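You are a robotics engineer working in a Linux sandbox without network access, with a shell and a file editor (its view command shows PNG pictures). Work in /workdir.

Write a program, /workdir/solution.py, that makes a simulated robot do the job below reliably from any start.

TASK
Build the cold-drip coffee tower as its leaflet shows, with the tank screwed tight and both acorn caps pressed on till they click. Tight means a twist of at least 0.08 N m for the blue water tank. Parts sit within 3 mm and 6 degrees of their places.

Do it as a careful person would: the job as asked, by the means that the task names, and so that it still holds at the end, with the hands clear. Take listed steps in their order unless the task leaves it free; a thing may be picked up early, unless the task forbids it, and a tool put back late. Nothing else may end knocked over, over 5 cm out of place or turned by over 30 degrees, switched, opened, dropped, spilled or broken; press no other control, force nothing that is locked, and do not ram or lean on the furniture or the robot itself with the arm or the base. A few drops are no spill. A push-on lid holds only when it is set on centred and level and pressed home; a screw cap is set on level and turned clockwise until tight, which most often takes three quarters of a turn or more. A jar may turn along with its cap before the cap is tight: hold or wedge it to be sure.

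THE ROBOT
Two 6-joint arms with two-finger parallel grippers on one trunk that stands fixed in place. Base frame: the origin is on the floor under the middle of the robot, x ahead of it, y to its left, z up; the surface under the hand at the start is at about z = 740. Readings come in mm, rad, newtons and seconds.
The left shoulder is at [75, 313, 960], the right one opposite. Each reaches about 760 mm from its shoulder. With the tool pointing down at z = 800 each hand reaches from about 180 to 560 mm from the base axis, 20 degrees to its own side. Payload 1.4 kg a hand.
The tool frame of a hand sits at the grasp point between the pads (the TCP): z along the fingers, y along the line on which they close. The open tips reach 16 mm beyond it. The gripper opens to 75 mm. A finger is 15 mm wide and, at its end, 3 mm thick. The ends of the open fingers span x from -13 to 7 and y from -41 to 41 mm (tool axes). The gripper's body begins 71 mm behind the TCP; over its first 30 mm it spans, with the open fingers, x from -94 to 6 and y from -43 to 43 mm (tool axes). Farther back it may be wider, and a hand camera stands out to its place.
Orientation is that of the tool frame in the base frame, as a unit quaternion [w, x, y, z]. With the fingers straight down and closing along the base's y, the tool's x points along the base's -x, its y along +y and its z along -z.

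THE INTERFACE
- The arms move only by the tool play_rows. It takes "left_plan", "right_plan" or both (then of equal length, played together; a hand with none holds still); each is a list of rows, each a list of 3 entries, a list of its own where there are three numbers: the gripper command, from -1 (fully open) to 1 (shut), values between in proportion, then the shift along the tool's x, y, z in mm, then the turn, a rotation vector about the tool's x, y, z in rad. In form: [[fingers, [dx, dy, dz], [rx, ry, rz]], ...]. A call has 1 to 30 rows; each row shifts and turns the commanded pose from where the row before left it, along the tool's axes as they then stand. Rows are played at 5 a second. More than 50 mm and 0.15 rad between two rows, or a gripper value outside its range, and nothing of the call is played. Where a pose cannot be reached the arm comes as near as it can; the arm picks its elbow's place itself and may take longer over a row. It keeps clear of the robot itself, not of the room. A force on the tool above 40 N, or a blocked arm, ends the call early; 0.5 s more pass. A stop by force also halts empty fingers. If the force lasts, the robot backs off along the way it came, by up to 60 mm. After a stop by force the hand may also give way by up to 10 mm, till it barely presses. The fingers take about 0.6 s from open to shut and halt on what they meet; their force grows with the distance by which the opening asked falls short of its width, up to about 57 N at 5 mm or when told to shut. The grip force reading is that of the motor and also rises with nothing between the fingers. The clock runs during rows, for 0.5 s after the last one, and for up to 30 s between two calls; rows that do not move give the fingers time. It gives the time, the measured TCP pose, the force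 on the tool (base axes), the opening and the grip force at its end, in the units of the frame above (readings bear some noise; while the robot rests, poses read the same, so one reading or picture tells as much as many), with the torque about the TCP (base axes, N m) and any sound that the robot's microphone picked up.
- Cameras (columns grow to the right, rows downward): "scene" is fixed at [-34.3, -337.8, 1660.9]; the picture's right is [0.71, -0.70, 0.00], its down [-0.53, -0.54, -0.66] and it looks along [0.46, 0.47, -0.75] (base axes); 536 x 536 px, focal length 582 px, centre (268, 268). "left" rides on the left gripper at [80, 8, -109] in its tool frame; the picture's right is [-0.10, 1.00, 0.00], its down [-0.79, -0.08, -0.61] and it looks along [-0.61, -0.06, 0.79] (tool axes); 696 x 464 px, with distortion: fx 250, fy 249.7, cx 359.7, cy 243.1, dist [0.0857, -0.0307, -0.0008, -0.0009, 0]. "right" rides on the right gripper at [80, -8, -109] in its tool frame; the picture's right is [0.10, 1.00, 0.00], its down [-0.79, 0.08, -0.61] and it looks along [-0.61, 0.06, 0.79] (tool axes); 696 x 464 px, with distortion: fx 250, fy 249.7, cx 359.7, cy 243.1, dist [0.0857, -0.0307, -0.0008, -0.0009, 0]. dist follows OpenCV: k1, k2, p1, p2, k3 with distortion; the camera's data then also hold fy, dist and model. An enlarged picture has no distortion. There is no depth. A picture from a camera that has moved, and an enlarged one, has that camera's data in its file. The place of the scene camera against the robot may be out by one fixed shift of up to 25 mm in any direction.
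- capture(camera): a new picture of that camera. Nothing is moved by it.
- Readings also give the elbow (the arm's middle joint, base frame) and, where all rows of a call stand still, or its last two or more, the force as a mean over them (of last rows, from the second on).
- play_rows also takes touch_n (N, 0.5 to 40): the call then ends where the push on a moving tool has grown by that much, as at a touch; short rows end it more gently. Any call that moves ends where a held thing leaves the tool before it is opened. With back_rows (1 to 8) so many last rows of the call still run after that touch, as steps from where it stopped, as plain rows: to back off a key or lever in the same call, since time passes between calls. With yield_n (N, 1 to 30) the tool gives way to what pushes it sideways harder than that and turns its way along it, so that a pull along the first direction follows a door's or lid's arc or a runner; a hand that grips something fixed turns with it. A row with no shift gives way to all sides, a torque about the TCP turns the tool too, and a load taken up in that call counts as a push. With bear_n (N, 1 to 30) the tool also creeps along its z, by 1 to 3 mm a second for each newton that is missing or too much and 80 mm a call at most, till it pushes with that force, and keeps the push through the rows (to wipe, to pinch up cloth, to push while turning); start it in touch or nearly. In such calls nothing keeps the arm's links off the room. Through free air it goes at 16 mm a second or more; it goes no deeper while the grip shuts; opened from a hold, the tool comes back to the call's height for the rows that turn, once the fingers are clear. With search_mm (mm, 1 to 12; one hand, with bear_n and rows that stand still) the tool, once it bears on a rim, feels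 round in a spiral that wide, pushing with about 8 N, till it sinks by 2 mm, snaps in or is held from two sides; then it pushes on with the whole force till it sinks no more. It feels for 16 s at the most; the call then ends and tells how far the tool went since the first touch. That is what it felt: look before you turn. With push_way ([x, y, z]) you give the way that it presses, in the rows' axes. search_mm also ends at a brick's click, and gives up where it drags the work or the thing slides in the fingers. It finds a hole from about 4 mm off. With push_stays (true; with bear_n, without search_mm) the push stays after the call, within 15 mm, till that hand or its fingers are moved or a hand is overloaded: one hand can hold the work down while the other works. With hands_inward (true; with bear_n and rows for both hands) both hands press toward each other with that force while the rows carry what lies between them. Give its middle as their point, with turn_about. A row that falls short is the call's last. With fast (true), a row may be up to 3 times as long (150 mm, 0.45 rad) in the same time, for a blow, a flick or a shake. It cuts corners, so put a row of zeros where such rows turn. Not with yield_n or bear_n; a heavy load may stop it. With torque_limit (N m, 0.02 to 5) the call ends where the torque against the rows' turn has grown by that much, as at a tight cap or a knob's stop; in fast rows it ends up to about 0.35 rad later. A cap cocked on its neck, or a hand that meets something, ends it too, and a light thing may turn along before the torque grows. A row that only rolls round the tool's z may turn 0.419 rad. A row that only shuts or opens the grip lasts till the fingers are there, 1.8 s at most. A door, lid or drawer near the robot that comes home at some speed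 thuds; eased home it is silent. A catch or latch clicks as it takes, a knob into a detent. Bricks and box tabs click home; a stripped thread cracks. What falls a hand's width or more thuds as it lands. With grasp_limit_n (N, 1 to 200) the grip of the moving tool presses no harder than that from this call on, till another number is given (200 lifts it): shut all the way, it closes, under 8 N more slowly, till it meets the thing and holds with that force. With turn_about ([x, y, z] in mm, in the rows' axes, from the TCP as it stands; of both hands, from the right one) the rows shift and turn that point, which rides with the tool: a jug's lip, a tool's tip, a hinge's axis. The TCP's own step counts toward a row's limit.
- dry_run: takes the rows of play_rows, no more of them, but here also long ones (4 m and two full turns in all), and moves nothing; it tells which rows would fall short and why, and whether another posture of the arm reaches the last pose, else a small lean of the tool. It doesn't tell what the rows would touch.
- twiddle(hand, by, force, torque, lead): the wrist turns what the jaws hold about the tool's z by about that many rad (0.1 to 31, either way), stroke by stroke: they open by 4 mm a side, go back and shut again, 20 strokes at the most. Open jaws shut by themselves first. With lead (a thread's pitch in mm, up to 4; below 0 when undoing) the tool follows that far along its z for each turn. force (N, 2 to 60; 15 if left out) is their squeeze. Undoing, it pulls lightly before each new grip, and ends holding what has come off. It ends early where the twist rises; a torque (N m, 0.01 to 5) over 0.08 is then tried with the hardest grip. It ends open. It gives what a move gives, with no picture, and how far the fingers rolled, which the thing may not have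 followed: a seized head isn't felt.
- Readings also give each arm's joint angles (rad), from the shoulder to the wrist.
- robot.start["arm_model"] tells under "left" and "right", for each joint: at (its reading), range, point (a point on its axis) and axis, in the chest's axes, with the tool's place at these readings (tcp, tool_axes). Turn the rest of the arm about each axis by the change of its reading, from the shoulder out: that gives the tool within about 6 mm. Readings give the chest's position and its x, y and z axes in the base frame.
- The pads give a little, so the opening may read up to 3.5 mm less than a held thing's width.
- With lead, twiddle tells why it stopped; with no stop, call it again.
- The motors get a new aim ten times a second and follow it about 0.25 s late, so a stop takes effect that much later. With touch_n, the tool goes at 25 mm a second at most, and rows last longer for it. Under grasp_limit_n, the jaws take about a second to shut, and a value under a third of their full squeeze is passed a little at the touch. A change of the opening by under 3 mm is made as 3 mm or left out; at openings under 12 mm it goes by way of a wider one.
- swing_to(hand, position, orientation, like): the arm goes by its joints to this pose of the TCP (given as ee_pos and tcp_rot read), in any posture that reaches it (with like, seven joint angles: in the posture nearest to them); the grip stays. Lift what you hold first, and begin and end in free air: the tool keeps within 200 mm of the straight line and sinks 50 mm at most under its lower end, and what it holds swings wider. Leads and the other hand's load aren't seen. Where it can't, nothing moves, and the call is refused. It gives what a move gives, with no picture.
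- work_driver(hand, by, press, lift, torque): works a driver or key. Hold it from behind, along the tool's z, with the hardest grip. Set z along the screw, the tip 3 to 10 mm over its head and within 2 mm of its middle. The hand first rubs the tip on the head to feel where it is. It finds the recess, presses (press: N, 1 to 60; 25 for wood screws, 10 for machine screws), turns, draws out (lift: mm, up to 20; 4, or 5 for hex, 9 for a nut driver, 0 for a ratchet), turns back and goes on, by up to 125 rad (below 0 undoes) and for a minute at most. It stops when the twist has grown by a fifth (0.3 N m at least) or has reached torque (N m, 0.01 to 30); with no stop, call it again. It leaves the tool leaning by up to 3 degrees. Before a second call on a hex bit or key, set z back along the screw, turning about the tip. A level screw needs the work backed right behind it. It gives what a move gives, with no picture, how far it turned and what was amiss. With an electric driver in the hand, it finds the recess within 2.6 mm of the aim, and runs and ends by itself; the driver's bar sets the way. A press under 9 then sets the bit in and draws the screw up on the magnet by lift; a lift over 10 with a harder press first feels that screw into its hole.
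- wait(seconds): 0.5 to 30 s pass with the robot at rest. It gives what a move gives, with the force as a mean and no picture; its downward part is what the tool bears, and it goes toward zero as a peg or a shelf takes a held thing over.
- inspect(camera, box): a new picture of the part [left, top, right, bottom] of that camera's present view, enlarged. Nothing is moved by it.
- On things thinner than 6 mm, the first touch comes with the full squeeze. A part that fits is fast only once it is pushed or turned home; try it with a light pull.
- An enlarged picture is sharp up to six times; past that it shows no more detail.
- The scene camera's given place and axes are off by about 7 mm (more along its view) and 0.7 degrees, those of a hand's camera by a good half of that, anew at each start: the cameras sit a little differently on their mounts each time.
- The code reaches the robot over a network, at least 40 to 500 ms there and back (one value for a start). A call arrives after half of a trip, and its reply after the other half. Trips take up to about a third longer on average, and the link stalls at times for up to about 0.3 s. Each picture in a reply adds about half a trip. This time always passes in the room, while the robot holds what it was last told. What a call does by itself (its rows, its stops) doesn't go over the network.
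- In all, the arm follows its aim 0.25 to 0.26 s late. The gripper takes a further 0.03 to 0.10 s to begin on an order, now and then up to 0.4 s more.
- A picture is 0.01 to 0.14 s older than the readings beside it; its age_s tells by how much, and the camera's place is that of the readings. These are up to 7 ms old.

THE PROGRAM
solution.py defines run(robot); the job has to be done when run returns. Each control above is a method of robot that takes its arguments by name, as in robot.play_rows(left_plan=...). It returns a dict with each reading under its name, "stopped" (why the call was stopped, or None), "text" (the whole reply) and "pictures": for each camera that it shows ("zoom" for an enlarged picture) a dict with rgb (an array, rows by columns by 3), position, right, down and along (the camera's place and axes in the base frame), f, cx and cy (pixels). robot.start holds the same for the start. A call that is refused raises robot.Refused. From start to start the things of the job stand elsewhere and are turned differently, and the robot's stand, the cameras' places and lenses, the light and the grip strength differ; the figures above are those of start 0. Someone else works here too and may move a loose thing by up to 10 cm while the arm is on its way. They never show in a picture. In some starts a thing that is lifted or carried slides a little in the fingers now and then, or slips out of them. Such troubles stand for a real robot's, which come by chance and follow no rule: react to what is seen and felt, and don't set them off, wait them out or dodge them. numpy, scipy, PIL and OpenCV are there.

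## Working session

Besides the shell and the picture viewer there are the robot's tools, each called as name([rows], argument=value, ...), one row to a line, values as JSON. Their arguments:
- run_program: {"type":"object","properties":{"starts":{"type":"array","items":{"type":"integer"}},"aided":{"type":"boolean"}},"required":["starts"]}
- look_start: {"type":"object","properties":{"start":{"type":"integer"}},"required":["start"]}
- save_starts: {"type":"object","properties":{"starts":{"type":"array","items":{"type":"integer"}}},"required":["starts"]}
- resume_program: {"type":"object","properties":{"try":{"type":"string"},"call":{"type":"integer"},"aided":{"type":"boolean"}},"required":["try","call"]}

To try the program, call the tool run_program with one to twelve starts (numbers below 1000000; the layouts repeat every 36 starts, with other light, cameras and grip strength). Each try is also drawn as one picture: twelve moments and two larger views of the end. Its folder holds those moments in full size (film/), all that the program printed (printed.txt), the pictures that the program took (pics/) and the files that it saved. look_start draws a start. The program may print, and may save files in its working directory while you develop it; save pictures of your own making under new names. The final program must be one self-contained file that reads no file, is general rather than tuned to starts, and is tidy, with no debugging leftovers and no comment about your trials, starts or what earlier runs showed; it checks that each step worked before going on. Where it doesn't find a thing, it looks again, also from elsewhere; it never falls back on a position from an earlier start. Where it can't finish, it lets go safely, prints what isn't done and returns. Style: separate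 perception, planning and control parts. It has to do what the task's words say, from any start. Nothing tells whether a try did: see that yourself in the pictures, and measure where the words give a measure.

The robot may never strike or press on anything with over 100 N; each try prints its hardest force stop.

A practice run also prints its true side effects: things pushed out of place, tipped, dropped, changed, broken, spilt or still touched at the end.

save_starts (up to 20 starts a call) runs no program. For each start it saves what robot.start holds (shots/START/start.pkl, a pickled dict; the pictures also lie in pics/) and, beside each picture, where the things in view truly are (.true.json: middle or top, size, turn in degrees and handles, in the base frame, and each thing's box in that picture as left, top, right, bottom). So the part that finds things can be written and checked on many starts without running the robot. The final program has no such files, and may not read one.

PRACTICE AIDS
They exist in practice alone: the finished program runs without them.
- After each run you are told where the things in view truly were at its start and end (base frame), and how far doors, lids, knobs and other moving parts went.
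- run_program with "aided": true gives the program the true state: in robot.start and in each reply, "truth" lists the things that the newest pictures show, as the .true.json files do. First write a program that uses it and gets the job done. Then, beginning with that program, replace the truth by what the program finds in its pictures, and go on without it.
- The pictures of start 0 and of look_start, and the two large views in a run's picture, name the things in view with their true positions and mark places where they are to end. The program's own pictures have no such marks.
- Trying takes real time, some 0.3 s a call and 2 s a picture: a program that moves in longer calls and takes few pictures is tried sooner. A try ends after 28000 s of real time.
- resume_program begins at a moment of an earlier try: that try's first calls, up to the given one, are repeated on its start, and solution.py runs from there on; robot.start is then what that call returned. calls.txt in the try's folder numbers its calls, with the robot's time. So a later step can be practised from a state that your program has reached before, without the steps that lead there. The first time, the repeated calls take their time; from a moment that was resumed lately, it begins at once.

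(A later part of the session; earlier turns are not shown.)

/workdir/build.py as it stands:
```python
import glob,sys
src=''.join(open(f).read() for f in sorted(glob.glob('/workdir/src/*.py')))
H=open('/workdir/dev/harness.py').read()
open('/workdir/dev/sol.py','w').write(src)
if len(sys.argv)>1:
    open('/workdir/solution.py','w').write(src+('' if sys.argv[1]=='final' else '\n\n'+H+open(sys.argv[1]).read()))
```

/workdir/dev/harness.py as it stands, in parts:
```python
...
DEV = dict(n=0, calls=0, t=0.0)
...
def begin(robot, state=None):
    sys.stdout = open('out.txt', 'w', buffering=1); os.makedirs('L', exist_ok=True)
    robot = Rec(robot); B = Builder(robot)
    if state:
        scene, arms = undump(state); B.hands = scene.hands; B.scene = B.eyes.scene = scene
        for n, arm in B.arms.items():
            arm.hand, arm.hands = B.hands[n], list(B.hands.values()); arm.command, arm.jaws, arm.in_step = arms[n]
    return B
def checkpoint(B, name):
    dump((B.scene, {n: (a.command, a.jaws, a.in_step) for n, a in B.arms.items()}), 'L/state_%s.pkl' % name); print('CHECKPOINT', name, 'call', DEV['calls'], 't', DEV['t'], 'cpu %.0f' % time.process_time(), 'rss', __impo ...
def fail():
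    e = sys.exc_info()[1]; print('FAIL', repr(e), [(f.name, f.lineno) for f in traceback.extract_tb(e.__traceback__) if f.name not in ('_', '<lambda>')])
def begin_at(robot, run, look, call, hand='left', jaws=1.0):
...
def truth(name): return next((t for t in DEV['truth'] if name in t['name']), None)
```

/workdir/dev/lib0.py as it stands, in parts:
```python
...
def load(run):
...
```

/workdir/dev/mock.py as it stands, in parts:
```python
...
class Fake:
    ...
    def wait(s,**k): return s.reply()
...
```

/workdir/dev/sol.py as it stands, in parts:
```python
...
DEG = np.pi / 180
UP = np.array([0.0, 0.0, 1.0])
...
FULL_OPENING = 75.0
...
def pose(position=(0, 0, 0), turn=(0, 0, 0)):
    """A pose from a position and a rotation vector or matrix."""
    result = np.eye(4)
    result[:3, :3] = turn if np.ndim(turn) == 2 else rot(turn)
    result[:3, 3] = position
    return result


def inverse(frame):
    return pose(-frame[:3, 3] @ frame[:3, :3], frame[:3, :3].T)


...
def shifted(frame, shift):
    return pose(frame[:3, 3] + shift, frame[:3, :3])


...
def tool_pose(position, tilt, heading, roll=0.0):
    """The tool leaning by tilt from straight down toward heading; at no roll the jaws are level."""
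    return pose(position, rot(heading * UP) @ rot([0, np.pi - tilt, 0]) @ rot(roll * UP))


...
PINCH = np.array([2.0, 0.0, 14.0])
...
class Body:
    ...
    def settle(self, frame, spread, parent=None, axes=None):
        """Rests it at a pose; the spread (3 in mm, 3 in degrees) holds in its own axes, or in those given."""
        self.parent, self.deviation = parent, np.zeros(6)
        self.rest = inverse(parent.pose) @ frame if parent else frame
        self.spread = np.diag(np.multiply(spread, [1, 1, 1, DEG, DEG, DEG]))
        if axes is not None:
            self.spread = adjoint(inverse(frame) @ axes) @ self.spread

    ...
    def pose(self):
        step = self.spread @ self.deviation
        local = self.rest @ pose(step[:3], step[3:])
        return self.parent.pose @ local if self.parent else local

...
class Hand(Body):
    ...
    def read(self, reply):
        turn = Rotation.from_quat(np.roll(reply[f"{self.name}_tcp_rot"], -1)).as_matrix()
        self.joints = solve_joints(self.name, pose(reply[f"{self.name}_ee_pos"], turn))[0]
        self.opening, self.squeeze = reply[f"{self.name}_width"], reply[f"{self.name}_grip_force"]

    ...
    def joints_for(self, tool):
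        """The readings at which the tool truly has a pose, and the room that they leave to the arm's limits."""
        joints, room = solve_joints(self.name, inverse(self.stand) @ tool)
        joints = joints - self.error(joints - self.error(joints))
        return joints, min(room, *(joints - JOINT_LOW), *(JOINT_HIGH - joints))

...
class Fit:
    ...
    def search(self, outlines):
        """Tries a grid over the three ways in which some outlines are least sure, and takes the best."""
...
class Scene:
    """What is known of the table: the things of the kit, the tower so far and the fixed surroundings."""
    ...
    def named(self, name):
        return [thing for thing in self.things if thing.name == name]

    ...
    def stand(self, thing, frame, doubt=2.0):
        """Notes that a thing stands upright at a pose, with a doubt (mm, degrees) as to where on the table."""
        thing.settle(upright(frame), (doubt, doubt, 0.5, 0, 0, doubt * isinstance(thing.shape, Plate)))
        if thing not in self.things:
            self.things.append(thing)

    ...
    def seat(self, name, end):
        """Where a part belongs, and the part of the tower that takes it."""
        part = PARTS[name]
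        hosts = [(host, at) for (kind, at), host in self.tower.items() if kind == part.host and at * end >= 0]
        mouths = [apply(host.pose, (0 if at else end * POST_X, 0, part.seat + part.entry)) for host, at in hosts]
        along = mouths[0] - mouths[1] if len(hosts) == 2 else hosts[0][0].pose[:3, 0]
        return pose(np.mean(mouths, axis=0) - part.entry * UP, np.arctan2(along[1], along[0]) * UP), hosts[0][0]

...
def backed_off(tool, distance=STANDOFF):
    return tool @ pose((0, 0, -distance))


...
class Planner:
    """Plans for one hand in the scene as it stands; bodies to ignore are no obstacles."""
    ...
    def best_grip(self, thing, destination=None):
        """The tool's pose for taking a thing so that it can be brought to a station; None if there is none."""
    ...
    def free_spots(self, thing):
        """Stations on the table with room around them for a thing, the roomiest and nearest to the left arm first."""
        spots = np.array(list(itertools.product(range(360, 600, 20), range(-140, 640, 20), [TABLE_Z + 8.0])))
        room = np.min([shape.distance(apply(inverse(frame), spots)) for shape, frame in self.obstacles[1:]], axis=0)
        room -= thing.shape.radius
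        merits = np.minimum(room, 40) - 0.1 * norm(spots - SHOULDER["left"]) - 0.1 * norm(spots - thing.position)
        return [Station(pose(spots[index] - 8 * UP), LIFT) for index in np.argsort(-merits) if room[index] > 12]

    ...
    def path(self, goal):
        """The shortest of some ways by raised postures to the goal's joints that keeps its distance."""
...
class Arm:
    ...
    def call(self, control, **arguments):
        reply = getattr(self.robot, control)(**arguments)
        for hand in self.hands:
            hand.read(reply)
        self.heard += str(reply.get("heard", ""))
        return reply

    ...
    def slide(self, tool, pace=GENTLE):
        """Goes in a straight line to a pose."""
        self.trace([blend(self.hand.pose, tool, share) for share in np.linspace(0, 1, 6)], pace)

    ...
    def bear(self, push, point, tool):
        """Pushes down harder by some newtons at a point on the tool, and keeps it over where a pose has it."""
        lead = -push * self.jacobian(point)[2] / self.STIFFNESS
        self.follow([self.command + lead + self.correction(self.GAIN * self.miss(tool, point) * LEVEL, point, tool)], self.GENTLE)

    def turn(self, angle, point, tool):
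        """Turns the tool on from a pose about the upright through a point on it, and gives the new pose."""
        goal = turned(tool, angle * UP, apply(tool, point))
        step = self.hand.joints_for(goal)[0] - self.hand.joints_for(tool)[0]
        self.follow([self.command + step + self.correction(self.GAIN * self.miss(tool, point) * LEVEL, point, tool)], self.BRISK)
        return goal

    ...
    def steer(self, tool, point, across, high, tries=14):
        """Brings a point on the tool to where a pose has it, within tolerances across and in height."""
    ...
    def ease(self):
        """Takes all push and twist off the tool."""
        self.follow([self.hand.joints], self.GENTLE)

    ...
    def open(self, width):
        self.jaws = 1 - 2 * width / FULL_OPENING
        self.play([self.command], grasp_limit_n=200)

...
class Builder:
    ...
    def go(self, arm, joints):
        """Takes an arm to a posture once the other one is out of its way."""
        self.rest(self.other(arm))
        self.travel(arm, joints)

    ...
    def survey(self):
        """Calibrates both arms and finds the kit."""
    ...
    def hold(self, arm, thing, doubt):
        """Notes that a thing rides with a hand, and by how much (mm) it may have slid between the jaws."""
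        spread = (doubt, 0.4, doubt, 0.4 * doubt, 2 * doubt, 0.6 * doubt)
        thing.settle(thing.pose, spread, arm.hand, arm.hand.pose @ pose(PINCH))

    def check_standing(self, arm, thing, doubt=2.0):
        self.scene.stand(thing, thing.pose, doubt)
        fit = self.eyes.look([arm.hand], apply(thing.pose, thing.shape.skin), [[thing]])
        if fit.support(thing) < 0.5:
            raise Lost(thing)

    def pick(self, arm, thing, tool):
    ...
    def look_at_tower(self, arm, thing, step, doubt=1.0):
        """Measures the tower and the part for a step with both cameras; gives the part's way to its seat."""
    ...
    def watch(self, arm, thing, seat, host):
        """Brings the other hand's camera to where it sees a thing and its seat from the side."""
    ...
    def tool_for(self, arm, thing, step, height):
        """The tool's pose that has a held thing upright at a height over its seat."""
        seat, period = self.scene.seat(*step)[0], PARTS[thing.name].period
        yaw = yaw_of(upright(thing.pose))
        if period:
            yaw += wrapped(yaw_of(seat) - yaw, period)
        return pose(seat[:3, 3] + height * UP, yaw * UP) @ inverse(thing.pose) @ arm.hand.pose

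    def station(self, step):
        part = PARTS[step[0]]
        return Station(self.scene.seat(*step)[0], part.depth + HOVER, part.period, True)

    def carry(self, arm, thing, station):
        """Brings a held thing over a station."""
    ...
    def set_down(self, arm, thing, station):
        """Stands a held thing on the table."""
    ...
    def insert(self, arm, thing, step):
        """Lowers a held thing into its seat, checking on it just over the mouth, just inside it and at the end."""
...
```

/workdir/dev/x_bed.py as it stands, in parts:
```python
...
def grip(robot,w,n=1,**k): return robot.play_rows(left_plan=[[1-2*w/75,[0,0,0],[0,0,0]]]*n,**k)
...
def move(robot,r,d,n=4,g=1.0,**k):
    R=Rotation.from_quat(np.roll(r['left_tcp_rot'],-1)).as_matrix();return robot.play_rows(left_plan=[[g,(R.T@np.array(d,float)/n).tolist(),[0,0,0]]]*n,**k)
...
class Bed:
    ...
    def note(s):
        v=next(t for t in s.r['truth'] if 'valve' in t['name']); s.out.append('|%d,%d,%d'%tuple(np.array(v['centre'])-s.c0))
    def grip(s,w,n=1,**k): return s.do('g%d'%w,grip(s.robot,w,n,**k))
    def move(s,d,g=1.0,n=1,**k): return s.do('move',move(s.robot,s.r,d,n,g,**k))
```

View /workdir/runs/044_start11/L/011.jpg

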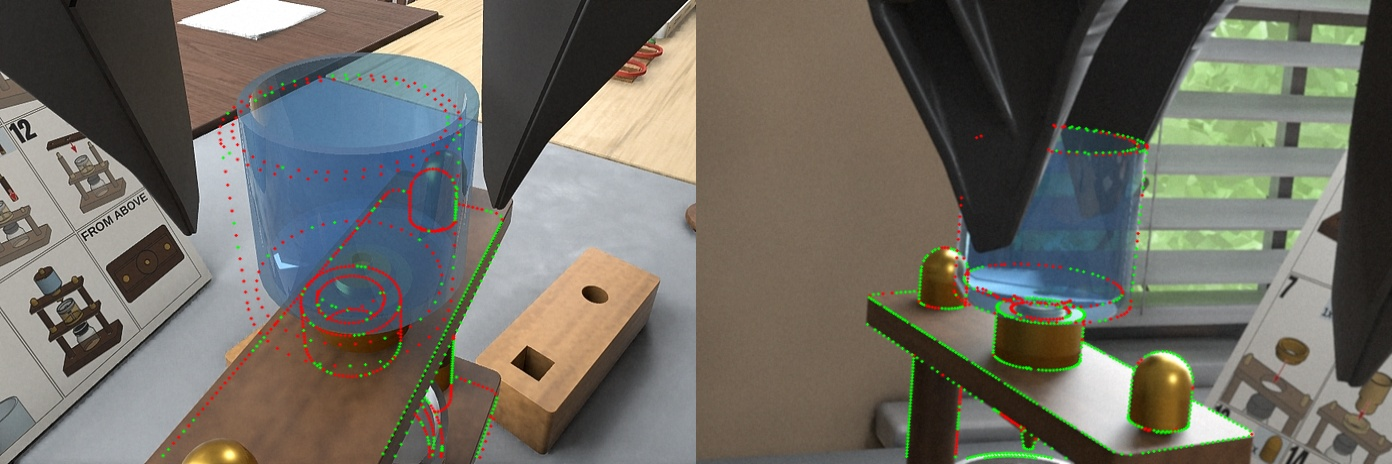

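```bash
cd /workdir && cat dev/rd.py | head -30; python3 dev/rd.py 044_start11 118 133 valve square | cut -c1-220; ls runs/044_start11/film runs/044_start11/pics | tail -22 | tr '\n' ' '
```

```text
import sys; sys.path.insert(0,'/workdir/dev')
import lib0,numpy as np
L=lib0.load('/workdir/runs/'+sys.argv[1]);last={}
for n in range(int(sys.argv[2]),min(int(sys.argv[3])+1,len(L))):
    e=L[n];r=e['r']
    if e['name']=='inspect': continue
    h=e['tag']['h'];T={}
    for t in r.get('truth') or []:
        k=t['name'][:7]+t['name'][-2:];k+="'"*(k in T);T[k]='%d,%d,%d/%d/%d'%(*t['centre'],t['yaw'],t['tilt'])
    ch=' '.join(k+':'+v for k,v in T.items() if last and last.get(k)!=v and (len(sys.argv)<5 or any(a in k for a in sys.argv[4:])));last=T
    print(n,'t%.1f'%r['time_s'],e['tag']['where'][-2],*r[h+'_ee_pos'],'w',r[h+'_width'],'g',r[h+'_grip_force'],'F',*r[h+'_wrist_force'],r.get('heard',''),ch)
120 t1729.9 follow 485.1 235.8 1011.0 w 74.6 g 0.1 F 2.7 0.2 1.2  
121 t1731.3 follow 486.3 236.5 1011.2 w 74.6 g 0.0 F 1.6 -1.2 0.9  
122 t1732.4 nudge 486.3 235.6 1010.9 w 74.6 g 0.1 F 1.1 0.9 -0.3  
123 t1735.0 shut 486.3 235.9 1011.0 w 55.6 g 10.4 F 0.6 0.3 -0.6  
124 t1736.7 follow 486.0 236.1 1010.6 w 55.6 g 10.5 F -1.9 -0.2 2.0  square-lf:489,235,951/-80/0
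125 t1738.5 follow 486.3 237.0 1010.5 w 55.6 g 10.0 F -1.0 1.1 3.5  
126 t1740.4 follow 486.0 237.7 1010.9 w 55.6 g 10.6 F -2.7 0.7 0.2  square-lf:488,235,951/-80/0
127 t1742.2 follow 486.9 238.3 1011.1 w 55.6 g 11.0 F -4.8 -0.1 -0.1  
128 t1743.9 follow 488.6 240.2 1011.8 w 55.6 g 10.7 F 1.6 -0.8 -0.7  square-lf:490,235,951/-80/0
129 t1745.2 shut 488.5 239.9 1011.8 w 55.7 g 6.1 F 0.6 -0.7 0.4  square-lf:489,235,951/-80/0
130 t1746.3 open 488.5 240.0 1011.8 w 74.8 g 0.0 F 0.8 -0.1 -0.3  
1264_zoom.json 1264_zoom.png 837_left.json 837_left.png 838_right.json 838_right.png 868_zoom.json 868_zoom.png 869_zoom.json 869_zoom.png 908_zoom.json 908_zoom.png 909_zoom.json 909_zoom.png 948_zoom.json 948_zoom.png 949_zoom.json 949_zoom.png 988_zoom.json 988_zoom.png 989_zoom.json 989_zoom.png 
```

```bash
cd /workdir && python3 - <<'EOF'
import sys; sys.path.insert(0,'dev')
import lib0
L=lib0.load('runs/044_start11')
for e in L[-2:]:
    print(e['name'],[(t['name'],t['centre'],t['yaw'],t['tilt']) for t in e['r'].get('truth',[]) if any(k in t['name'] for k in ('valve','square','tank','cap'))])
print(L[-1]['r']['truth'][0].keys())
import collections
for s in (0,3,4,6,11,18,7,13,14,17):
    L=lib0.load('runs/023_start%d'%s); out=[]
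    for e in L:
        if e['name']=='play_rows' and e['tag']['h']=='left' and e['kw'].get('grasp_limit_n') in (55,20,35):
            out.append('%d:%.1f/%.0f'%(e['kw']['grasp_limit_n'],e['r']['left_width'],e['r']['left_grip_force']))
    print(s,*out[:12])
EOF
```

```text
inspect [('square-hole shelf', [490.0, 236.0, 951.0], -80.0, 0), ('drip valve', [490.0, 236.0, 948.0], -83.0, 0), ('tank lid', [421.0, -220.0, 752.0], -102.0, 0), ('acorn cap', [478.0, 299.0, 966.0], -42.0, 0)]
inspect [('square-hole shelf', [490.0, 236.0, 951.0], -80.0, 0), ('drip valve', [490.0, 236.0, 948.0], -83.0, 0), ('tank lid', [421.0, -220.0, 752.0], -102.0, 0), ('acorn cap', [478.0, 299.0, 966.0], -42.0, 0)]
dict_keys(['name', 'centre', 'size', 'yaw', 'tilt', 'foot_top_z'])
0 20:53.8/17 20:53.4/16 20:45.0/16 35:57.8/33 20:50.7/16 20:10.6/20 20:50.2/17 35:47.7/34 55:15.8/57 55:15.8/57 20:55.5/16
3 20:53.7/17 20:53.7/16 20:45.0/17 35:57.6/33 20:51.3/16 20:10.8/20 20:49.8/16 35:47.7/31 55:15.6/56 55:15.9/56 20:55.2/17
4 20:53.6/18 20:53.3/18 20:44.8/16 35:57.4/35 20:51.1/18 20:10.7/21 20:50.7/16 35:48.1/34 55:15.5/60 55:15.9/60 20:55.1/18
6 20:53.5/19 20:54.0/20 20:44.5/18 35:57.2/31 20:50.5/20 20:10.8/23 20:50.5/19 35:47.8/31 55:15.8/52 55:15.8/52 20:55.2/19
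11 20:53.1/17 20:53.8/16 20:44.1/16 35:57.3/32 20:51.2/16 20:10.6/21 20:51.1/17 35:47.9/32 55:16.0/54 55:15.8/53 20:55.2/16
18 20:52.8/18 20:53.7/19 20:44.7/18 35:57.3/31 20:51.0/20 20:10.8/20 20:51.0/19 35:48.0/30 55:15.9/51 55:15.6/52 20:54.6/19
7 20:53.6/20 20:53.6/19 20:44.0/18 35:57.4/29 20:50.7/19 20:10.7/22 20:49.6/17 35:47.7/30 55:15.5/51 55:15.5/51 20:55.1/20
13 20:52.9/18 20:53.7/17 20:45.1/16 35:57.1/33 20:51.3/17 20:10.8/20 20:49.6/17 35:47.9/34 55:15.8/57 55:15.8/57 20:54.9/16
14 20:52.9/17 20:53.6/16 20:53.6/16 20:43.9/16 35:57.2/33 20:50.8/16 20:11.0/22 20:50.9/16 35:47.7/34 55:15.8/58 55:15.7/57 20:55.4/16
17 20:53.8/16 20:53.6/16 20:44.5/16 35:57.5/31 20:50.9/16 20:10.8/25 20:49.7/16 35:47.9/31 55:15.9/53 55:15.7/53 20:55.2/15
```

```bash
cd /workdir && cat > dev/t5_tail.py <<'EOF'
def cycles(robot, arm, n, label):
    rng = np.random.default_rng(0); r = robot.wait(seconds=0.5); out = []
    V = lambda r: next((t for t in r['truth'] if 'valve' in t['name']), None)
    try:
        for i in range(n):
            a = rng.uniform(-1.5, 1.5) + np.pi * i; d = np.array([6 * np.cos(a), 6 * np.sin(a), rng.uniform(-6, 4)])
            r = grip(robot, 0, 2, grasp_limit_n=12)
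            if r.get('heard') or abs(r['left_width'] - 55.5) > 2: out.append('BOOM shut %s %s' % (r['left_width'], r.get('heard'))); return False
            r = move(robot, r, d, 1); r = move(robot, r, -0.3 * d, 1); v = V(r); r = grip(robot, 75); w = V(r)
            out.append('%d' % abs(v['yaw'] - w['yaw']) if v else '.')
            if r.get('heard'): out.append('BOOM open %s' % r.get('heard')); return False
            r = move(robot, r, -0.7 * d, 1, -1.0)
        return True
    finally: print(label, *out); arm.call('wait', seconds=0.5)
def run(robot):
    B = begin(robot)
    try:
        B.survey(); checkpoint(B, 'survey'); S = B.scene; arm = B.arms['left']
        tank, valve = S.named('tank')[0], S.named('valve')[0]; step = DEV['step'] = ('tank', 0)
        S.tower = {('valve', 0): valve}
        def straighten():
            S.stand(valve, valve.pose)
            if step in S.tower: tank.settle(shifted(S.seat(*step)[0], 6 * UP), (0.6, 0.6, 1, 0.5, 0.5, 0), valve)
        Scene.straighten = lambda self: straighten()
        old = grips_for
        globals()['grips_for'] = lambda name: [(c + 20 * (np.arccos(-g[2, 2]) - 30 * DEG) ** 2, g) for c, g in old(name)]
        tool = Planner(S, arm.hand, [tank, B.hands['right']]).best_grip(tank, B.station(step)); g = inverse(tank.pose) @ tool
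        arm.jaws = -1.0; B.go(arm, arm.hand.joints_for(backed_off(tool))[0]); B.check_standing(arm, tank); arm.steer(tank.pose @ g, PINCH, 1.2, 1.0)
        if not cycles(robot, arm, 20, 'ALONE'): return
        arm.slide(backed_off(arm.hand.pose)); B.pick(arm, tank, tank.pose @ g)
        B.carry(arm, tank, B.station(step)); B.watch(arm, tank, *S.seat(*step)); B.insert(arm, tank, step); S.tower[step] = tank; S.straighten()
        middle = shifted(B.tool_for(arm, tank, step, 0), -S.seat(*step)[0][:3, 3]); foot = inverse(middle)[:3, 3]
        tool = pose(tank.position) @ middle; arm.bear(3, foot, tool)
        for _ in range(2): tool = arm.turn(-10 * DEG, foot, tool)
        arm.ease(); checkpoint(B, 'on'); arm.open(FULL_OPENING)
        cycles(robot, arm, 30, 'THREAD'); B.look_at_tower(arm, tank, step)
    except Exception: fail()
EOF
cat dev/x_bed.py dev/t5_tail.py > dev/t5.py && python3 build.py dev/t5.py && echo ok
```

```text
ok
```

run_program(starts=[17,13,14,7], aided=true)

```text
start 17: the program ran to its end; ended at 565 s after 366 calls; force stops 0; side effects: none; picture: runs/045_start17/film.png
truly, at the start (base frame, mm): tower base middle [552.0, 209.0, 753.0], turned -73.0 degrees; cork pad middle [428.0, 612.0, 756.0], turned -80.0 degrees; small carafe middle [421.0, 496.0, 770.0], turned -73.0 degrees; carafe funnel middle [453.0, 409.0, 750.0], turned -67.0 degrees; two-pin post middle [671.0, 154.0, 809.0], turned -84.0 degrees; two-pin post middle [677.0, 94.0, 809.0], turned -84.0 degrees; round-hole shelf middle [602.0, 418.0, 757.0], turned -73.0 degrees; brass collar middle [428.0, 320.0, 747.0], turned -86.0 degrees; amber brew cup middle [428.0, 209.0, 770.0], turned -87.0 degrees; stemmed filter middle [412.0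, 119.0, 765.0], turned -94.0 degrees; drip dish middle [427.0, 38.0, 747.0], turned -83.0 degrees; socket post middle [683.0, 34.0, 798.0], turned -84.0 degrees; socket post middle [690.0, -26.0, 798.0], turned -84.0 degrees; square-hole shelf middle [691.0, 445.0, 757.0], turned -73.0 degrees; drip valve middle [546.0, 40.0, 772.0], turned -109.0 degrees; tank lid middle [506.0, -183.0, 752.0], turned -53.0 degrees
truly, at the end (base frame, mm): tower base middle [552.0, 209.0, 753.0], turned -73.0 degrees; cork pad middle [428.0, 612.0, 756.0], turned -80.0 degrees; small carafe middle [421.0, 496.0, 770.0], turned -73.0 degrees; carafe funnel middle [453.0, 409.0, 750.0], turned -67.0 degrees; two-pin post middle [671.0, 154.0, 809.0], turned -84.0 degrees; two-pin post middle [677.0, 94.0, 809.0], turned -84.0 degrees; round-hole shelf middle [602.0, 418.0, 757.0], turned -73.0 degrees; brass collar middle [428.0, 320.0, 747.0], turned -86.0 degrees; amber brew cup middle [428.0, 209.0, 770.0], turned -87.0 degrees; stemmed filter middle [412.0, 119.0, 765.0], turned -94.0 degrees; drip dish middle [427.0, 38.0, 747.0], turned -83.0 degrees; socket post middle [683.0, 34.0, 798.0], turned -84.0 degrees; socket post middle [690.0, -26.0, 798.0], turned -84.0 degrees; square-hole shelf middle [691.0, 445.0, 757.0], turned -73.0 degrees; drip valve middle [547.0, 40.0, 772.0], turned -106.0 degrees; tank lid middle [506.0, -183.0, 752.0], turned -53.0 degrees

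start 13: the program ran to its end; ended at 551 s after 360 calls; force stops 0; side effects: none; picture: runs/045_start13/film.png
truly, at the start (base frame, mm): tower base middle [515.0, 208.0, 753.0], turned -127.0 degrees; cork pad middle [444.0, 622.0, 756.0], turned -126.0 degrees; small carafe middle [383.0, 512.0, 770.0], turned -107.0 degrees; carafe funnel middle [331.0, 383.0, 750.0], turned -109.0 degrees; two-pin post middle [690.0, 45.0, 809.0], turned -85.0 degrees; two-pin post middle [696.0, -15.0, 809.0], turned -85.0 degrees; round-hole shelf middle [500.0, 482.0, 757.0], turned -93.0 degrees; brass collar middle [354.0, 297.0, 747.0], turned -61.0 degrees; amber brew cup middle [336.0, 195.0, 770.0], turned -93.0 degrees; stemmed filter middle [375.0, 135.0, 765.0], turned -90.0 degrees; drip dish middle [356.0, 65.0, 747.0], turned -113.0 degrees; socket post middle [701.0, -74.0, 798.0], turned -85.0 degrees; socket post middle [707.0, -134.0, 798.0], turned -85.0 degrees; square-hole shelf middle [593.0, 476.0, 757.0], turned -93.0 degrees; drip valve middle [488.0, 2.0, 772.0], turned -89.0 degrees; tank lid middle [402.0, -197.0, 752.0], turned -101.0 degrees
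truly, at the end (base frame, mm): tower base middle [515.0, 208.0, 753.0], turned -127.0 degrees; cork pad middle [444.0, 622.0, 756.0], turned -126.0 degrees; small carafe middle [383.0, 512.0, 770.0], turned -107.0 degrees; carafe funnel middle [331.0, 383.0, 750.0], turned -109.0 degrees; two-pin post middle [690.0, 45.0, 809.0], turned -85.0 degrees; two-pin post middle [696.0, -15.0, 809.0], turned -85.0 degrees; round-hole shelf middle [500.0, 482.0, 757.0], turned -93.0 degrees; brass collar middle [354.0, 297.0, 747.0], turned -61.0 degrees; amber brew cup middle [336.0, 195.0, 770.0], turned -93.0 degrees; stemmed filter middle [375.0, 135.0, 765.0], turned -90.0 degrees; drip dish middle [356.0, 65.0, 747.0], turned -113.0 degrees; socket post middle [701.0, -74.0, 798.0], turned -85.0 degrees; socket post middle [707.0, -134.0, 798.0], turned -85.0 degrees; square-hole shelf middle [593.0, 476.0, 757.0], turned -93.0 degrees; drip valve middle [489.0, 2.0, 772.0], turned -90.0 degrees; tank lid middle [402.0, -197.0, 752.0], turned -101.0 degrees

start 14: the program ran to its end; ended at 452 s after 360 calls; force stops 0; side effects: none; picture: runs/045_start14/film.png
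truly, at the start (base frame, mm): tower base middle [546.0, 242.0, 753.0], turned -119.0 degrees; cork pad middle [389.0, 606.0, 756.0], turned -113.0 degrees; small carafe middle [378.0, 509.0, 770.0], turned -104.0 degrees; carafe funnel middle [364.0, 405.0, 750.0], turned -113.0 degrees; two-pin post middle [729.0, 15.0, 809.0], turned -118.0 degrees; two-pin post middle [701.0, -38.0, 809.0], turned -118.0 degrees; round-hole shelf middle [543.0, 511.0, 757.0], turned -112.0 degrees; brass collar middle [388.0, 302.0, 747.0], turned -88.0 degrees; amber brew cup middle [346.0, 208.0, 770.0], turned -67.0 degrees; stemmed filter middle [393.0, 138.0, 765.0], turned -87.0 degrees; drip dish middle [333.0, 50.0, 747.0], turned -72.0 degrees; socket post middle [673.0, -92.0, 798.0], turned -118.0 degrees; socket post middle [645.0, -145.0, 798.0], turned -118.0 degrees; square-hole shelf middle [629.0, 476.0, 757.0], turned -112.0 degrees; drip valve middle [494.0, 58.0, 772.0], turned -81.0 degrees; tank lid middle [528.0, -168.0, 752.0], turned -130.0 degrees
truly, at the end (base frame, mm): tower base middle [546.0, 242.0, 753.0], turned -119.0 degrees; cork pad middle [389.0, 606.0, 756.0], turned -113.0 degrees; small carafe middle [378.0, 509.0, 770.0], turned -104.0 degrees; carafe funnel middle [364.0, 405.0, 750.0], turned -113.0 degrees; two-pin post middle [729.0, 15.0, 809.0], turned -118.0 degrees; two-pin post middle [701.0, -38.0, 809.0], turned -118.0 degrees; round-hole shelf middle [543.0, 511.0, 757.0], turned -112.0 degrees; brass collar middle [388.0, 302.0, 747.0], turned -88.0 degrees; amber brew cup middle [346.0, 208.0, 770.0], turned -67.0 degrees; stemmed filter middle [393.0, 138.0, 765.0], turned -87.0 degrees; drip dish middle [333.0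, 50.0, 747.0], turned -72.0 degrees; socket post middle [673.0, -92.0, 798.0], turned -118.0 degrees; socket post middle [645.0, -145.0, 798.0], turned -118.0 degrees; square-hole shelf middle [629.0, 476.0, 757.0], turned -112.0 degrees; drip valve middle [495.0, 58.0, 772.0], turned -82.0 degrees; tank lid middle [528.0, -168.0, 752.0], turned -130.0 degrees

start 7: the program ran to its end; ended at 495 s after 353 calls; force stops 0; side effects: none; picture: runs/045_start7/film.png
truly, at the start (base frame, mm): tower base middle [497.0, 172.0, 753.0], turned -111.0 degrees; cork pad middle [337.0, 599.0, 756.0], turned -117.0 degrees; small carafe middle [374.0, 479.0, 770.0], turned -104.0 degrees; carafe funnel middle [451.0, 457.0, 750.0], turned -83.0 degrees; two-pin post middle [569.0, 23.0, 809.0], turned -87.0 degrees; two-pin post middle [572.0, -36.0, 809.0], turned -87.0 degrees; round-hole shelf middle [543.0, 473.0, 757.0], turned -104.0 degrees; brass collar middle [373.0, 334.0, 747.0], turned -101.0 degrees; amber brew cup middle [363.0, 198.0, 770.0], turned -92.0 degrees; stemmed filter middle [375.0, 135.0, 765.0], turned -90.0 degrees; drip dish middle [340.0, 54.0, 747.0], turned -111.0 degrees; socket post middle [575.0, -96.0, 798.0], turned -87.0 degrees; socket post middle [578.0, -156.0, 798.0], turned -87.0 degrees; square-hole shelf middle [633.0, 451.0, 757.0], turned -104.0 degrees; drip valve middle [481.0, 22.0, 772.0], turned -87.0 degrees; tank lid middle [382.0, -101.0, 752.0], turned -97.0 degrees
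truly, at the end (base frame, mm): tower base middle [497.0, 172.0, 753.0], turned -111.0 degrees; cork pad middle [337.0, 599.0, 756.0], turned -117.0 degrees; small carafe middle [374.0, 479.0, 770.0], turned -104.0 degrees; carafe funnel middle [451.0, 457.0, 750.0], turned -83.0 degrees; two-pin post middle [569.0, 23.0, 809.0], turned -87.0 degrees; two-pin post middle [572.0, -36.0, 809.0], turned -87.0 degrees; round-hole shelf middle [543.0, 473.0, 757.0], turned -104.0 degrees; brass collar middle [373.0, 334.0, 747.0], turned -101.0 degrees; amber brew cup middle [363.0, 198.0, 770.0], turned -92.0 degrees; stemmed filter middle [375.0, 135.0, 765.0], turned -90.0 degrees; drip dish middle [340.0, 54.0, 747.0], turned -111.0 degrees; socket post middle [575.0, -96.0, 798.0], turned -87.0 degrees; socket post middle [578.0, -156.0, 798.0], turned -87.0 degrees; drip valve middle [482.0, 22.0, 772.0], turned -86.0 degrees; tank lid middle [382.0, -101.0, 752.0], turned -97.0 degrees; acorn cap middle [312.0, 115.0, 750.0], turned -79.0 degrees
```

```bash
cd /workdir; for s in 17 13 14 7; do grep -E "ALONE|THREAD|FAIL|CHECK|shut" runs/045_start$s/out.txt | cut -c1-220 | head -8; done
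```

```text
CHECKPOINT survey call 61 t 78.5 cpu 34 rss 227 14:48
ALONE 0 0 0 0 0 0 0 0 0 0 0 0 0 0 0 0 0 0 0 0
   shut left 55.2 tilt 30 head -36 hand moved [0.2 0.3 0.1 0.  0.  0.1]
CHECKPOINT on call 110 t 336.1 cpu 36 rss 228 14:53
THREAD 0 0 0 0 1 0 0 0 0 0 0 0 0 0 0 0 0 0 0 0 0 0 0 0 0 0 0 2 0 0
CHECKPOINT survey call 61 t 76.2 cpu 34 rss 222 14:48
ALONE 0 0 0 0 0 0 0 0 0 0 0 0 0 0 0 0 0 0 0 0
   shut left 54.8 tilt 35 head -36 hand moved [-0.   0.6  0.1 -0.1  0.   0. ]
CHECKPOINT on call 104 t 315.6 cpu 35 rss 222 14:53
THREAD 0 0 0 0 0 0 0 0 0 0 2 0 1 0 0 0 0 0 0 0 0 0 0 0 0 0 0 0 0 0
CHECKPOINT survey call 61 t 59.2 cpu 33 rss 227 14:47
ALONE 0 0 0 0 0 0 0 0 0 0 0 0 0 0 0 0 0 0 0 0
   shut left 55.4 tilt 30 head -36 hand moved [-1.3  0.9  1.3 -0.3 -0.4 -0.1]
CHECKPOINT on call 104 t 264.2 cpu 35 rss 228 14:51
THREAD 0 0 1 0 0 0 0 0 0 0 0 0 0 0 0 0 0 0 0 0 0 0 0 0 0 0 0 1 0 0
CHECKPOINT survey call 61 t 69.1 cpu 34 rss 227 14:48
ALONE 0 0 0 0 0 0 0 0 0 0 0 0 0 0 0 0 0 0 0 0
   shut left 55.1 tilt 30 head -36 hand moved [ 0.7  0.3 -0.2 -0.2  0.2  0. ]
CHECKPOINT on call 97 t 287.9 cpu 36 rss 228 14:52
THREAD 0 0 0 0 0 0 0 0 0 0 0 0 0 0 0 0 0 0 0 0 0 0 0 0 0 0 0 0 0 0
```

```bash
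cd /workdir && python3 - <<'EOF'
import sys,re; sys.path.insert(0,'dev')
import lib0,numpy as np
for s in (0,3,4,6,11,18,7,13,14,17):
    L=lib0.load('runs/023_start%d'%s); txt=open('runs/023_start%d/out.txt'%s).read()
    c=int(re.search(r'CHECKPOINT 15 call (\d+)',txt).group(1))
    T=next(L[k]['r']['truth'] for k in range(c,0,-1) if L[k]['r'].get('truth'))
    b=T[0]; y=b['yaw']
    heard=[(e['r'].get('heard')) for e in L[:c] if e['r'].get('heard')]
    print(s,'base',b['centre'][:2],y,' '.join('%s:%d/%d/%d'%(t['name'].replace('drip ','')[:4],t['centre'][2],(t['yaw']-y+180)%360-180,t['tilt']) for t in T if any(k in t['name'] for k in ('post','shelf','valve','cap'))),len(heard))
EOF
```

```text
0 base [523.0, 222.0] -66.0 two-:813/-24/0 two-:813/-25/0 roun:855/-180/0 sock:912/13/0 sock:912/-33/0 squa:951/0/0 valv:948/1/0 1
3 base [563.0, 222.0] -119.0 two-:813/85/0 two-:813/74/0 roun:855/0/0 sock:912/111/0 sock:912/97/0 squa:951/1/0 valv:948/91/0 1
4 base [548.0, 220.0] -74.0 two-:813/-11/0 two-:813/24/0 roun:855/-180/0 sock:912/9/0 sock:912/-2/0 squa:951/1/0 valv:948/1/0 1
6 base [548.0, 207.0] -61.0 two-:813/-24/0 two-:813/-50/0 roun:855/-180/0 sock:912/15/0 sock:912/13/0 squa:951/0/0 valv:948/1/0 1
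11 base [489.0, 236.0] -80.0 two-:813/-5/0 two-:813/-11/0 roun:855/-180/0 sock:912/14/0 sock:912/3/0 squa:951/0/0 valv:948/0/0 1
18 base [563.0, 202.0] -118.0 two-:813/48/0 two-:813/48/0 roun:855/-180/0 sock:912/87/0 sock:912/72/0 squa:951/0/0 valv:948/0/0 1
7 base [497.0, 172.0] -111.0 two-:813/50/0 two-:813/26/0 roun:855/0/0 sock:912/61/0 sock:912/13/0 squa:951/0/0 valv:948/0/0 1
13 base [515.0, 208.0] -127.0 two-:813/46/0 two-:813/25/0 roun:855/0/0 sock:912/75/0 sock:912/83/0 squa:951/0/0 valv:948/90/0 1
14 base [546.0, 242.0] -119.0 two-:813/5/0 two-:813/21/0 roun:855/1/0 sock:912/62/0 sock:912/36/0 squa:951/1/0 valv:948/91/0 1
17 base [552.0, 209.0] -73.0 two-:813/0/0 two-:813/-12/0 roun:855/0/0 sock:912/3/0 sock:912/13/0 squa:951/1/0 valv:948/1/0 1
```

```bash
cd /workdir && python3 - <<'EOF'
import sys,re; sys.path.insert(0,'dev')
import lib0,numpy as np
for s in (0,3,4,6,11,18,7,13,14,17):
    L=lib0.load('runs/023_start%d'%s); txt=open('runs/023_start%d/out.txt'%s).read()
    c=int(re.search(r'CHECKPOINT 15 call (\d+)',txt).group(1))
    T=next(L[k]['r']['truth'] for k in range(c,0,-1) if L[k]['r'].get('truth'))
    b=T[0]; y=np.radians(b['yaw']); R=np.array([[np.cos(y),np.sin(y)],[-np.sin(y),np.cos(y)]])
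    print(s,' '.join('%s:%d,%d,%d/%d'%(t['name'].split()[-1][:3],*np.rint(R@(np.array(t['centre'][:2])-b['centre'][:2])),t['centre'][2],(t['yaw']-b['yaw']+180)%360-180) for t in T[1:] if 'lid' not in t['name']))
L=lib0.load('runs/023_start17')
print([ (t['name'],t['size']) for t in L[0]['r']['truth']])
EOF
for r in 016_start13 016_start14 016_start6 016_start7 016_start17; do grep -E "FAIL|trying" runs/$r/out.txt | cut -c1-150 | head -3; done; cat dev/jolts.py
```

```text
0 pad:0,0,754/-71 car:1,0,789/-42 fun:1,0,821/-59 pos:-64,0,813/-24 pos:64,0,813/-25 she:1,0,855/-180 col:1,0,860/-30 cup:1,0,874/-43 fil:1,1,873/-2 dis:1,0,905/38 pos:-64,0,912/13 pos:65,1,912/-33 she:1,1,951/0 val:1,1,948/1
3 pad:1,0,754/21 car:1,0,789/-31 fun:2,1,821/-6 pos:-64,0,813/85 pos:64,1,813/74 she:0,1,855/0 col:0,1,860/5 cup:0,1,874/45 fil:1,2,873/39 dis:0,1,905/64 pos:-64,0,912/111 pos:64,1,912/97 she:0,1,951/1 val:-2,1,948/91
4 pad:0,1,754/-84 car:0,1,789/-54 fun:0,1,821/-9 pos:-64,0,813/-11 pos:65,0,813/24 she:1,1,855/-180 col:1,1,860/-32 cup:2,0,874/14 fil:3,1,873/-7 dis:2,0,905/33 pos:-63,0,912/9 pos:65,0,912/-2 she:1,1,951/1 val:1,1,948/1
6 pad:1,0,754/-105 car:1,0,789/-86 fun:2,0,821/-32 pos:-64,1,813/-24 pos:65,0,813/-50 she:1,0,855/-180 col:1,0,860/-59 cup:2,1,874/-31 fil:2,1,873/-8 dis:3,1,905/-20 pos:-63,0,912/15 pos:65,0,912/13 she:2,1,951/0 val:2,1,948/1
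11 pad:0,-1,754/-54 car:1,0,789/-59 fun:1,0,821/-32 pos:-64,0,813/-5 pos:64,1,813/-11 she:1,1,855/-180 col:1,1,860/-51 cup:1,1,874/-38 fil:0,1,873/13 dis:0,1,905/9 pos:-63,1,912/14 pos:65,1,912/3 she:1,1,951/0 val:1,1,948/0
18 pad:0,1,754/-39 car:0,0,789/-23 fun:0,1,821/12 pos:-65,1,813/48 pos:64,0,813/48 she:0,1,855/-180 col:0,1,860/7 cup:0,0,874/22 fil:-2,1,873/44 dis:0,0,905/49 pos:-65,1,912/87 pos:64,0,912/72 she:-1,0,951/0 val:-1,0,948/0
7 pad:-1,0,754/-45 car:0,1,789/-43 fun:0,1,821/-11 pos:-64,0,813/50 pos:63,1,813/26 she:0,1,855/0 col:0,1,860/-20 cup:-1,1,874/16 fil:-2,0,873/30 dis:0,1,905/22 pos:-65,1,912/61 pos:64,1,912/13 she:0,1,951/0 val:-1,1,948/0
13 pad:-1,1,754/-6 car:0,1,789/-22 fun:1,1,821/-12 pos:-64,0,813/46 pos:64,0,813/25 she:-1,1,855/0 col:-1,1,860/59 cup:-1,0,874/52 fil:-2,1,873/48 dis:-2,1,905/43 pos:-64,0,912/75 pos:63,1,912/83 she:-1,0,951/0 val:-2,1,948/90
14 pad:-1,0,754/-16 car:1,0,789/-35 fun:2,0,821/-28 pos:64,1,813/5 pos:-64,0,813/21 she:0,0,855/1 col:0,0,860/22 cup:0,0,874/53 fil:0,-1,873/60 dis:0,0,905/72 pos:-64,0,912/62 pos:64,1,912/36 she:0,1,951/1 val:0,1,948/91
17 pad:1,0,754/-31 car:1,-1,789/-37 fun:1,0,821/-19 pos:-64,1,813/0 pos:65,0,813/-12 she:1,1,855/0 col:1,1,860/-25 cup:1,1,874/-15 fil:0,1,873/14 dis:2,2,905/14 pos:-64,0,912/3 pos:64,0,912/13 she:0,0,951/1 val:0,1,948/1
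[('tower base', [180.0, 100.0, 26.0]), ('cork pad', [55.0, 55.0, 9.0]), ('small carafe', [55.0, 55.0, 60.0]), ('carafe funnel', [46.0, 46.0, 20.0]), ('two-pin post', [18.0, 18.0, 122.0]), ('two-pin post', [18.0, 18.0, 122.0]), ('round-hole shelf', [160.0, 58.0, 10.0]), ('brass collar', [56.0, 56.0, 15.0]), ('amber brew cup', [52.0, 52.0, 60.0]), ('stemmed filter', [35.0, 35.0, 50.0]), ('drip dish', [52.0, 52.0, 15.0]), ('socket post', [18.0, 18.0, 105.0]), ('socket post', [18.0, 18.0, 105.0]), ('square-hole shelf', [160.0, 48.0, 10.0]), ('drip valve', [28.0, 28.0, 46.0]), ('tank lid', [56.0, 56.0, 24.0])]
FAIL Setback("the two-pin post isn't seen at the tower") [('run', 1961), ('accomplish', 1858), ('build', 1841), ('let_go', 1776), ('look_at_tower', 16
FAIL Setback("the two-pin post isn't seen at the tower") [('run', 1961), ('accomplish', 1858), ('build', 1841), ('let_go', 1776), ('look_at_tower', 16
FAIL Setback("the two-pin post isn't seen at the tower") [('run', 1961), ('accomplish', 1858), ('build', 1841), ('let_go', 1776), ('look_at_tower', 16
FAIL Setback("the collar isn't seen in the hand") [('run', 1961), ('accomplish', 1858), ('build', 1831), ('fetch', 1825), ('pick', 1616), ('check_held
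FAIL Setback("the tank doesn't go in") [('run', 1961), ('accomplish', 1858), ('build', 1834), ('insert', 1716)]
# calls in which the fingers open or shut and something jumps
import sys,glob; sys.path.insert(0,'/workdir/dev')
import lib0,numpy as np,collections
N=collections.Counter()
for run in sorted(sum((glob.glob('/workdir/runs/%s*'%a) for a in sys.argv[1:]),[])):
    L=lib0.load(run);prev=None;out=[]
    for n,e in enumerate(L):
        r=e['r']
        if e['name']=='play_rows' and prev and e['tag'] and 'where' in e['tag']:
            w=e['tag']['where'];k=w[-2];h=e['tag']['h']
            if k in('open','shut'):
                N[k]+=1;J=[]
                for t in r.get('truth') or []:
                    P=[p for p in prevT if p['name']==t['name']]
                    if len(P)<sum(x['name']==t['name'] for x in r['truth']): continue
                    p=min(P,key=lambda p:np.linalg.norm(np.subtract(p['centre'],t['centre'])));d=np.subtract(t['centre'],p['centre']);y=(t['yaw']-p['yaw']+180)%360-180
                    if np.hypot(*d[:2])>4 or d[2]>1.5 or abs(y)>6 or t['tilt']-p['tilt']>3: J.append('%s%s y%d t%d>%d'%(t['name'][:9],d.astype(int),y,p['tilt'],t['tilt']))
                dh=np.linalg.norm(np.subtract(r[h+'_ee_pos'],prev[h+'_ee_pos']))
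                if J or dh>4.5: out.append('  %d %s/%s hand %.0f %s'%(n,w[-3],k,dh,' '.join(J[:2])))
        if 'left_ee_pos' in r: prev=r
        prevT=r.get('truth') or []
    if out: print(run.split('/')[-1]);print('\n'.join(out[:6]))
print(N)
```

```bash
cd /workdir && python3 - <<'EOF'
import sys,re,collections,json,glob; sys.path.insert(0,'dev')
import lib0,numpy as np
for s in (0,3,4,6,11,18,7,13,14,17):
    L=lib0.load('runs/023_start%d'%s); txt=open('runs/023_start%d/out.txt'%s).read()
    c=int(re.search(r'CHECKPOINT 15 call (\d+)',txt).group(1)); C=collections.Counter()
    for e in L[c:]:
        T=e['r'].get('truth')
        if not T: continue
        b=T[0]; y=np.radians(b['yaw']); R=np.array([[np.cos(y),np.sin(y)],[-np.sin(y),np.cos(y)]])
        C[tuple((t['name'][:5],int(round((R@(np.array(t['centre'][:2])-b['centre'][:2]))[0]/64)),int(t['centre'][2])) for t in T if 'cap' in t['name'] or 'water' in t['name'])]+=1
    print(s,C.most_common(3))
print([ (t['name'],t.get('middle') or t.get('centre')) for t in (lambda j: j if isinstance(j,list) else j['things'])(json.load(open(sorted(glob.glob('shots/17/pics/*scene*.true.json'))[0])))][-5:])
EOF
```

```text
0 [((), 281)]
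3 [((), 309)]
4 [((), 236)]
6 [((), 299)]
11 [((), 346)]
18 [((), 311)]
7 [((), 82)]
13 [((), 92)]
14 [((), 57)]
17 [((), 47)]
[('socket post', [683.0, 34.0, 798.0]), ('socket post', [690.0, -26.0, 798.0]), ('square-hole shelf', [691.0, 445.0, 757.0]), ('drip valve', [546.0, 40.0, 772.0]), ('tank lid', [506.0, -183.0, 752.0])]
```

```bash
cd /workdir && cat > dev/t6_tail.py <<'EOF'
def run(robot):
    B = begin_at(robot, '023_start17', 126, 808); arm = B.arms['left']; step = DEV['step'] = ('tank', 0); S = B.scene; tank = S.tower[step]
    try:
        middle = shifted(B.tool_for(arm, tank, step, 0), -S.seat(*step)[0][:3, 3]); foot = inverse(middle)[:3, 3]
        tool = arm.hand.pose
        for _ in range(4): tool = arm.turn(15 * DEG, foot, tool)
        arm.slide(shifted(arm.hand.pose, 45 * UP)); print('valve', truth('valve')['centre'])
        S.tower.pop(step); tank.settle(arm.hand.pose @ inverse(middle), np.zeros(6)); B.hold(arm, tank, 2)
        spot = Planner(S, arm.hand, [tank, B.hands['right']]).free_spots(tank)[0]
        B.set_down(arm, tank, spot)
        valve = S.tower['valve', 0]; DEV['step'] = ('valve', 0)
        tool = tool_pose(valve.position + 39 * UP, 33 * DEG, -34 * DEG) @ pose(-PINCH)
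        arm.jaws = 1 - 2 * 47 / 75; B.go(arm, arm.hand.joints_for(backed_off(tool))[0]); arm.steer(tool, PINCH, 1.2, 1.0)
        checkpoint(B, 'valve'); b = Bed(robot); rng = np.random.default_rng(0)
        for i in range(40):
            a=rng.uniform(-1.5,1.5)+np.pi*i; d=np.array([7*np.cos(a),7*np.sin(a),rng.uniform(-6,4)]); b.out.append('\n'*(i%16==0))
            b.grip(0,2,grasp_limit_n=12); b.move(d); b.move(-0.3*d); b.note(); b.grip(47); b.move(-0.7*d,arm.jaws)
        print(*b.out)
    except Exception: fail()
EOF
cat dev/x_bed.py dev/t6_tail.py > dev/t6.py && python3 build.py dev/t6.py && echo ok
```

```text
ok
```

resume_program(try="023_start17", call=808, aided=true)

```text
start 17: the program ran to its end; ended at 1299 s after 10 calls; force stops 0; side effects: tower tank is still touched; picture: runs/046_start17/film.png
truly, at the start (base frame, mm): tower base middle [552.0, 209.0, 753.0], turned -73.0 degrees; cork pad middle [428.0, 612.0, 756.0], turned -80.0 degrees; small carafe middle [421.0, 496.0, 770.0], turned -73.0 degrees; carafe funnel middle [453.0, 409.0, 750.0], turned -67.0 degrees; two-pin post middle [671.0, 154.0, 809.0], turned -84.0 degrees; two-pin post middle [677.0, 94.0, 809.0], turned -84.0 degrees; round-hole shelf middle [602.0, 418.0, 757.0], turned -73.0 degrees; brass collar middle [428.0, 320.0, 747.0], turned -86.0 degrees; amber brew cup middle [428.0, 209.0, 770.0], turned -87.0 degrees; stemmed filter middle [412.0, 119.0, 765.0], turned -94.0 degrees; drip dish middle [427.0, 38.0, 747.0], turned -83.0 degrees; socket post middle [683.0, 34.0, 798.0], turned -84.0 degrees; socket post middle [690.0, -26.0, 798.0], turned -84.0 degrees; square-hole shelf middle [691.0, 445.0, 757.0], turned -73.0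 degrees; drip valve middle [546.0, 40.0, 772.0], turned -109.0 degrees; tank lid middle [506.0, -183.0, 752.0], turned -53.0 degrees
truly, at the end (base frame, mm): tower base middle [552.0, 209.0, 753.0], turned -73.0 degrees; cork pad middle [552.0, 208.0, 754.0], turned -104.0 degrees; small carafe middle [551.0, 208.0, 789.0], turned -110.0 degrees; carafe funnel middle [552.0, 208.0, 821.0], turned -92.0 degrees; two-pin post middle [534.0, 270.0, 813.0], turned -73.0 degrees; two-pin post middle [571.0, 147.0, 813.0], turned -85.0 degrees; round-hole shelf middle [553.0, 208.0, 855.0], turned -73.0 degrees; brass collar middle [553.0, 208.0, 860.0], turned -98.0 degrees; amber brew cup middle [553.0, 208.0, 874.0], turned -88.0 degrees; drip dish middle [554.0, 208.0, 905.0], turned -59.0 degrees; socket post middle [533.0, 270.0, 912.0], turned -71.0 degrees; socket post middle [571.0, 148.0, 912.0], turned -61.0 degrees; square-hole shelf middle [552.0, 209.0, 951.0], turned -73.0 degrees; drip valve middle [552.0, 209.0, 948.0], turned -72.0 degrees; tank lid middle [506.0, -183.0, 752.0], turned -53.0 degrees; acorn cap middle [533.0, 270.0, 966.0], turned -31.0 degrees
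```

```bash
cd /workdir; cut -c1-220 runs/046_start17/out.txt | head -20
```

```text
valve [552.0, 209.0, 948.0]
  look 1 c8 t1298 cpu0.2 tank sup 0.30 moved [-1.5  0.  -0.3 -0.2  1.3  0.2] hand 0.0
FAIL Setback("the tank isn't seen in the hand") [('run', 2070), ('set_down', 1734), ('check_held', 1677)]
```

View /workdir/runs/046_start17/L/001.jpg

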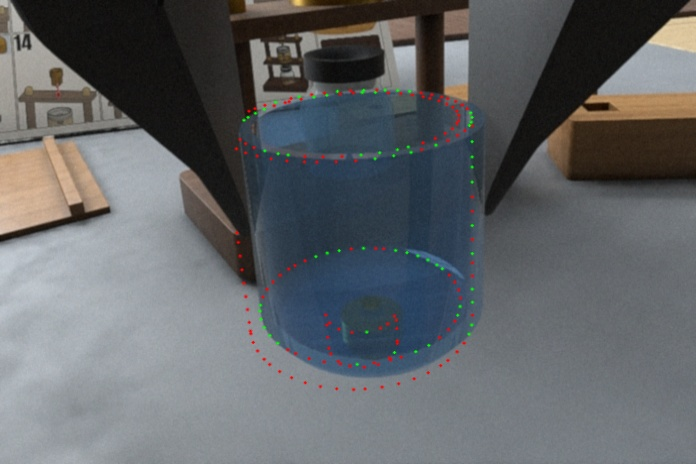

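```bash
cd /workdir && sed -i 's/        B.set_down(arm, tank, spot)/        B.check_held = lambda *a: None; B.set_down(arm, tank, spot)/' dev/t6_tail.py && cat dev/x_bed.py dev/t6_tail.py > dev/t6.py && python3 build.py dev/t6.py && echo ok
```

```text
ok
```

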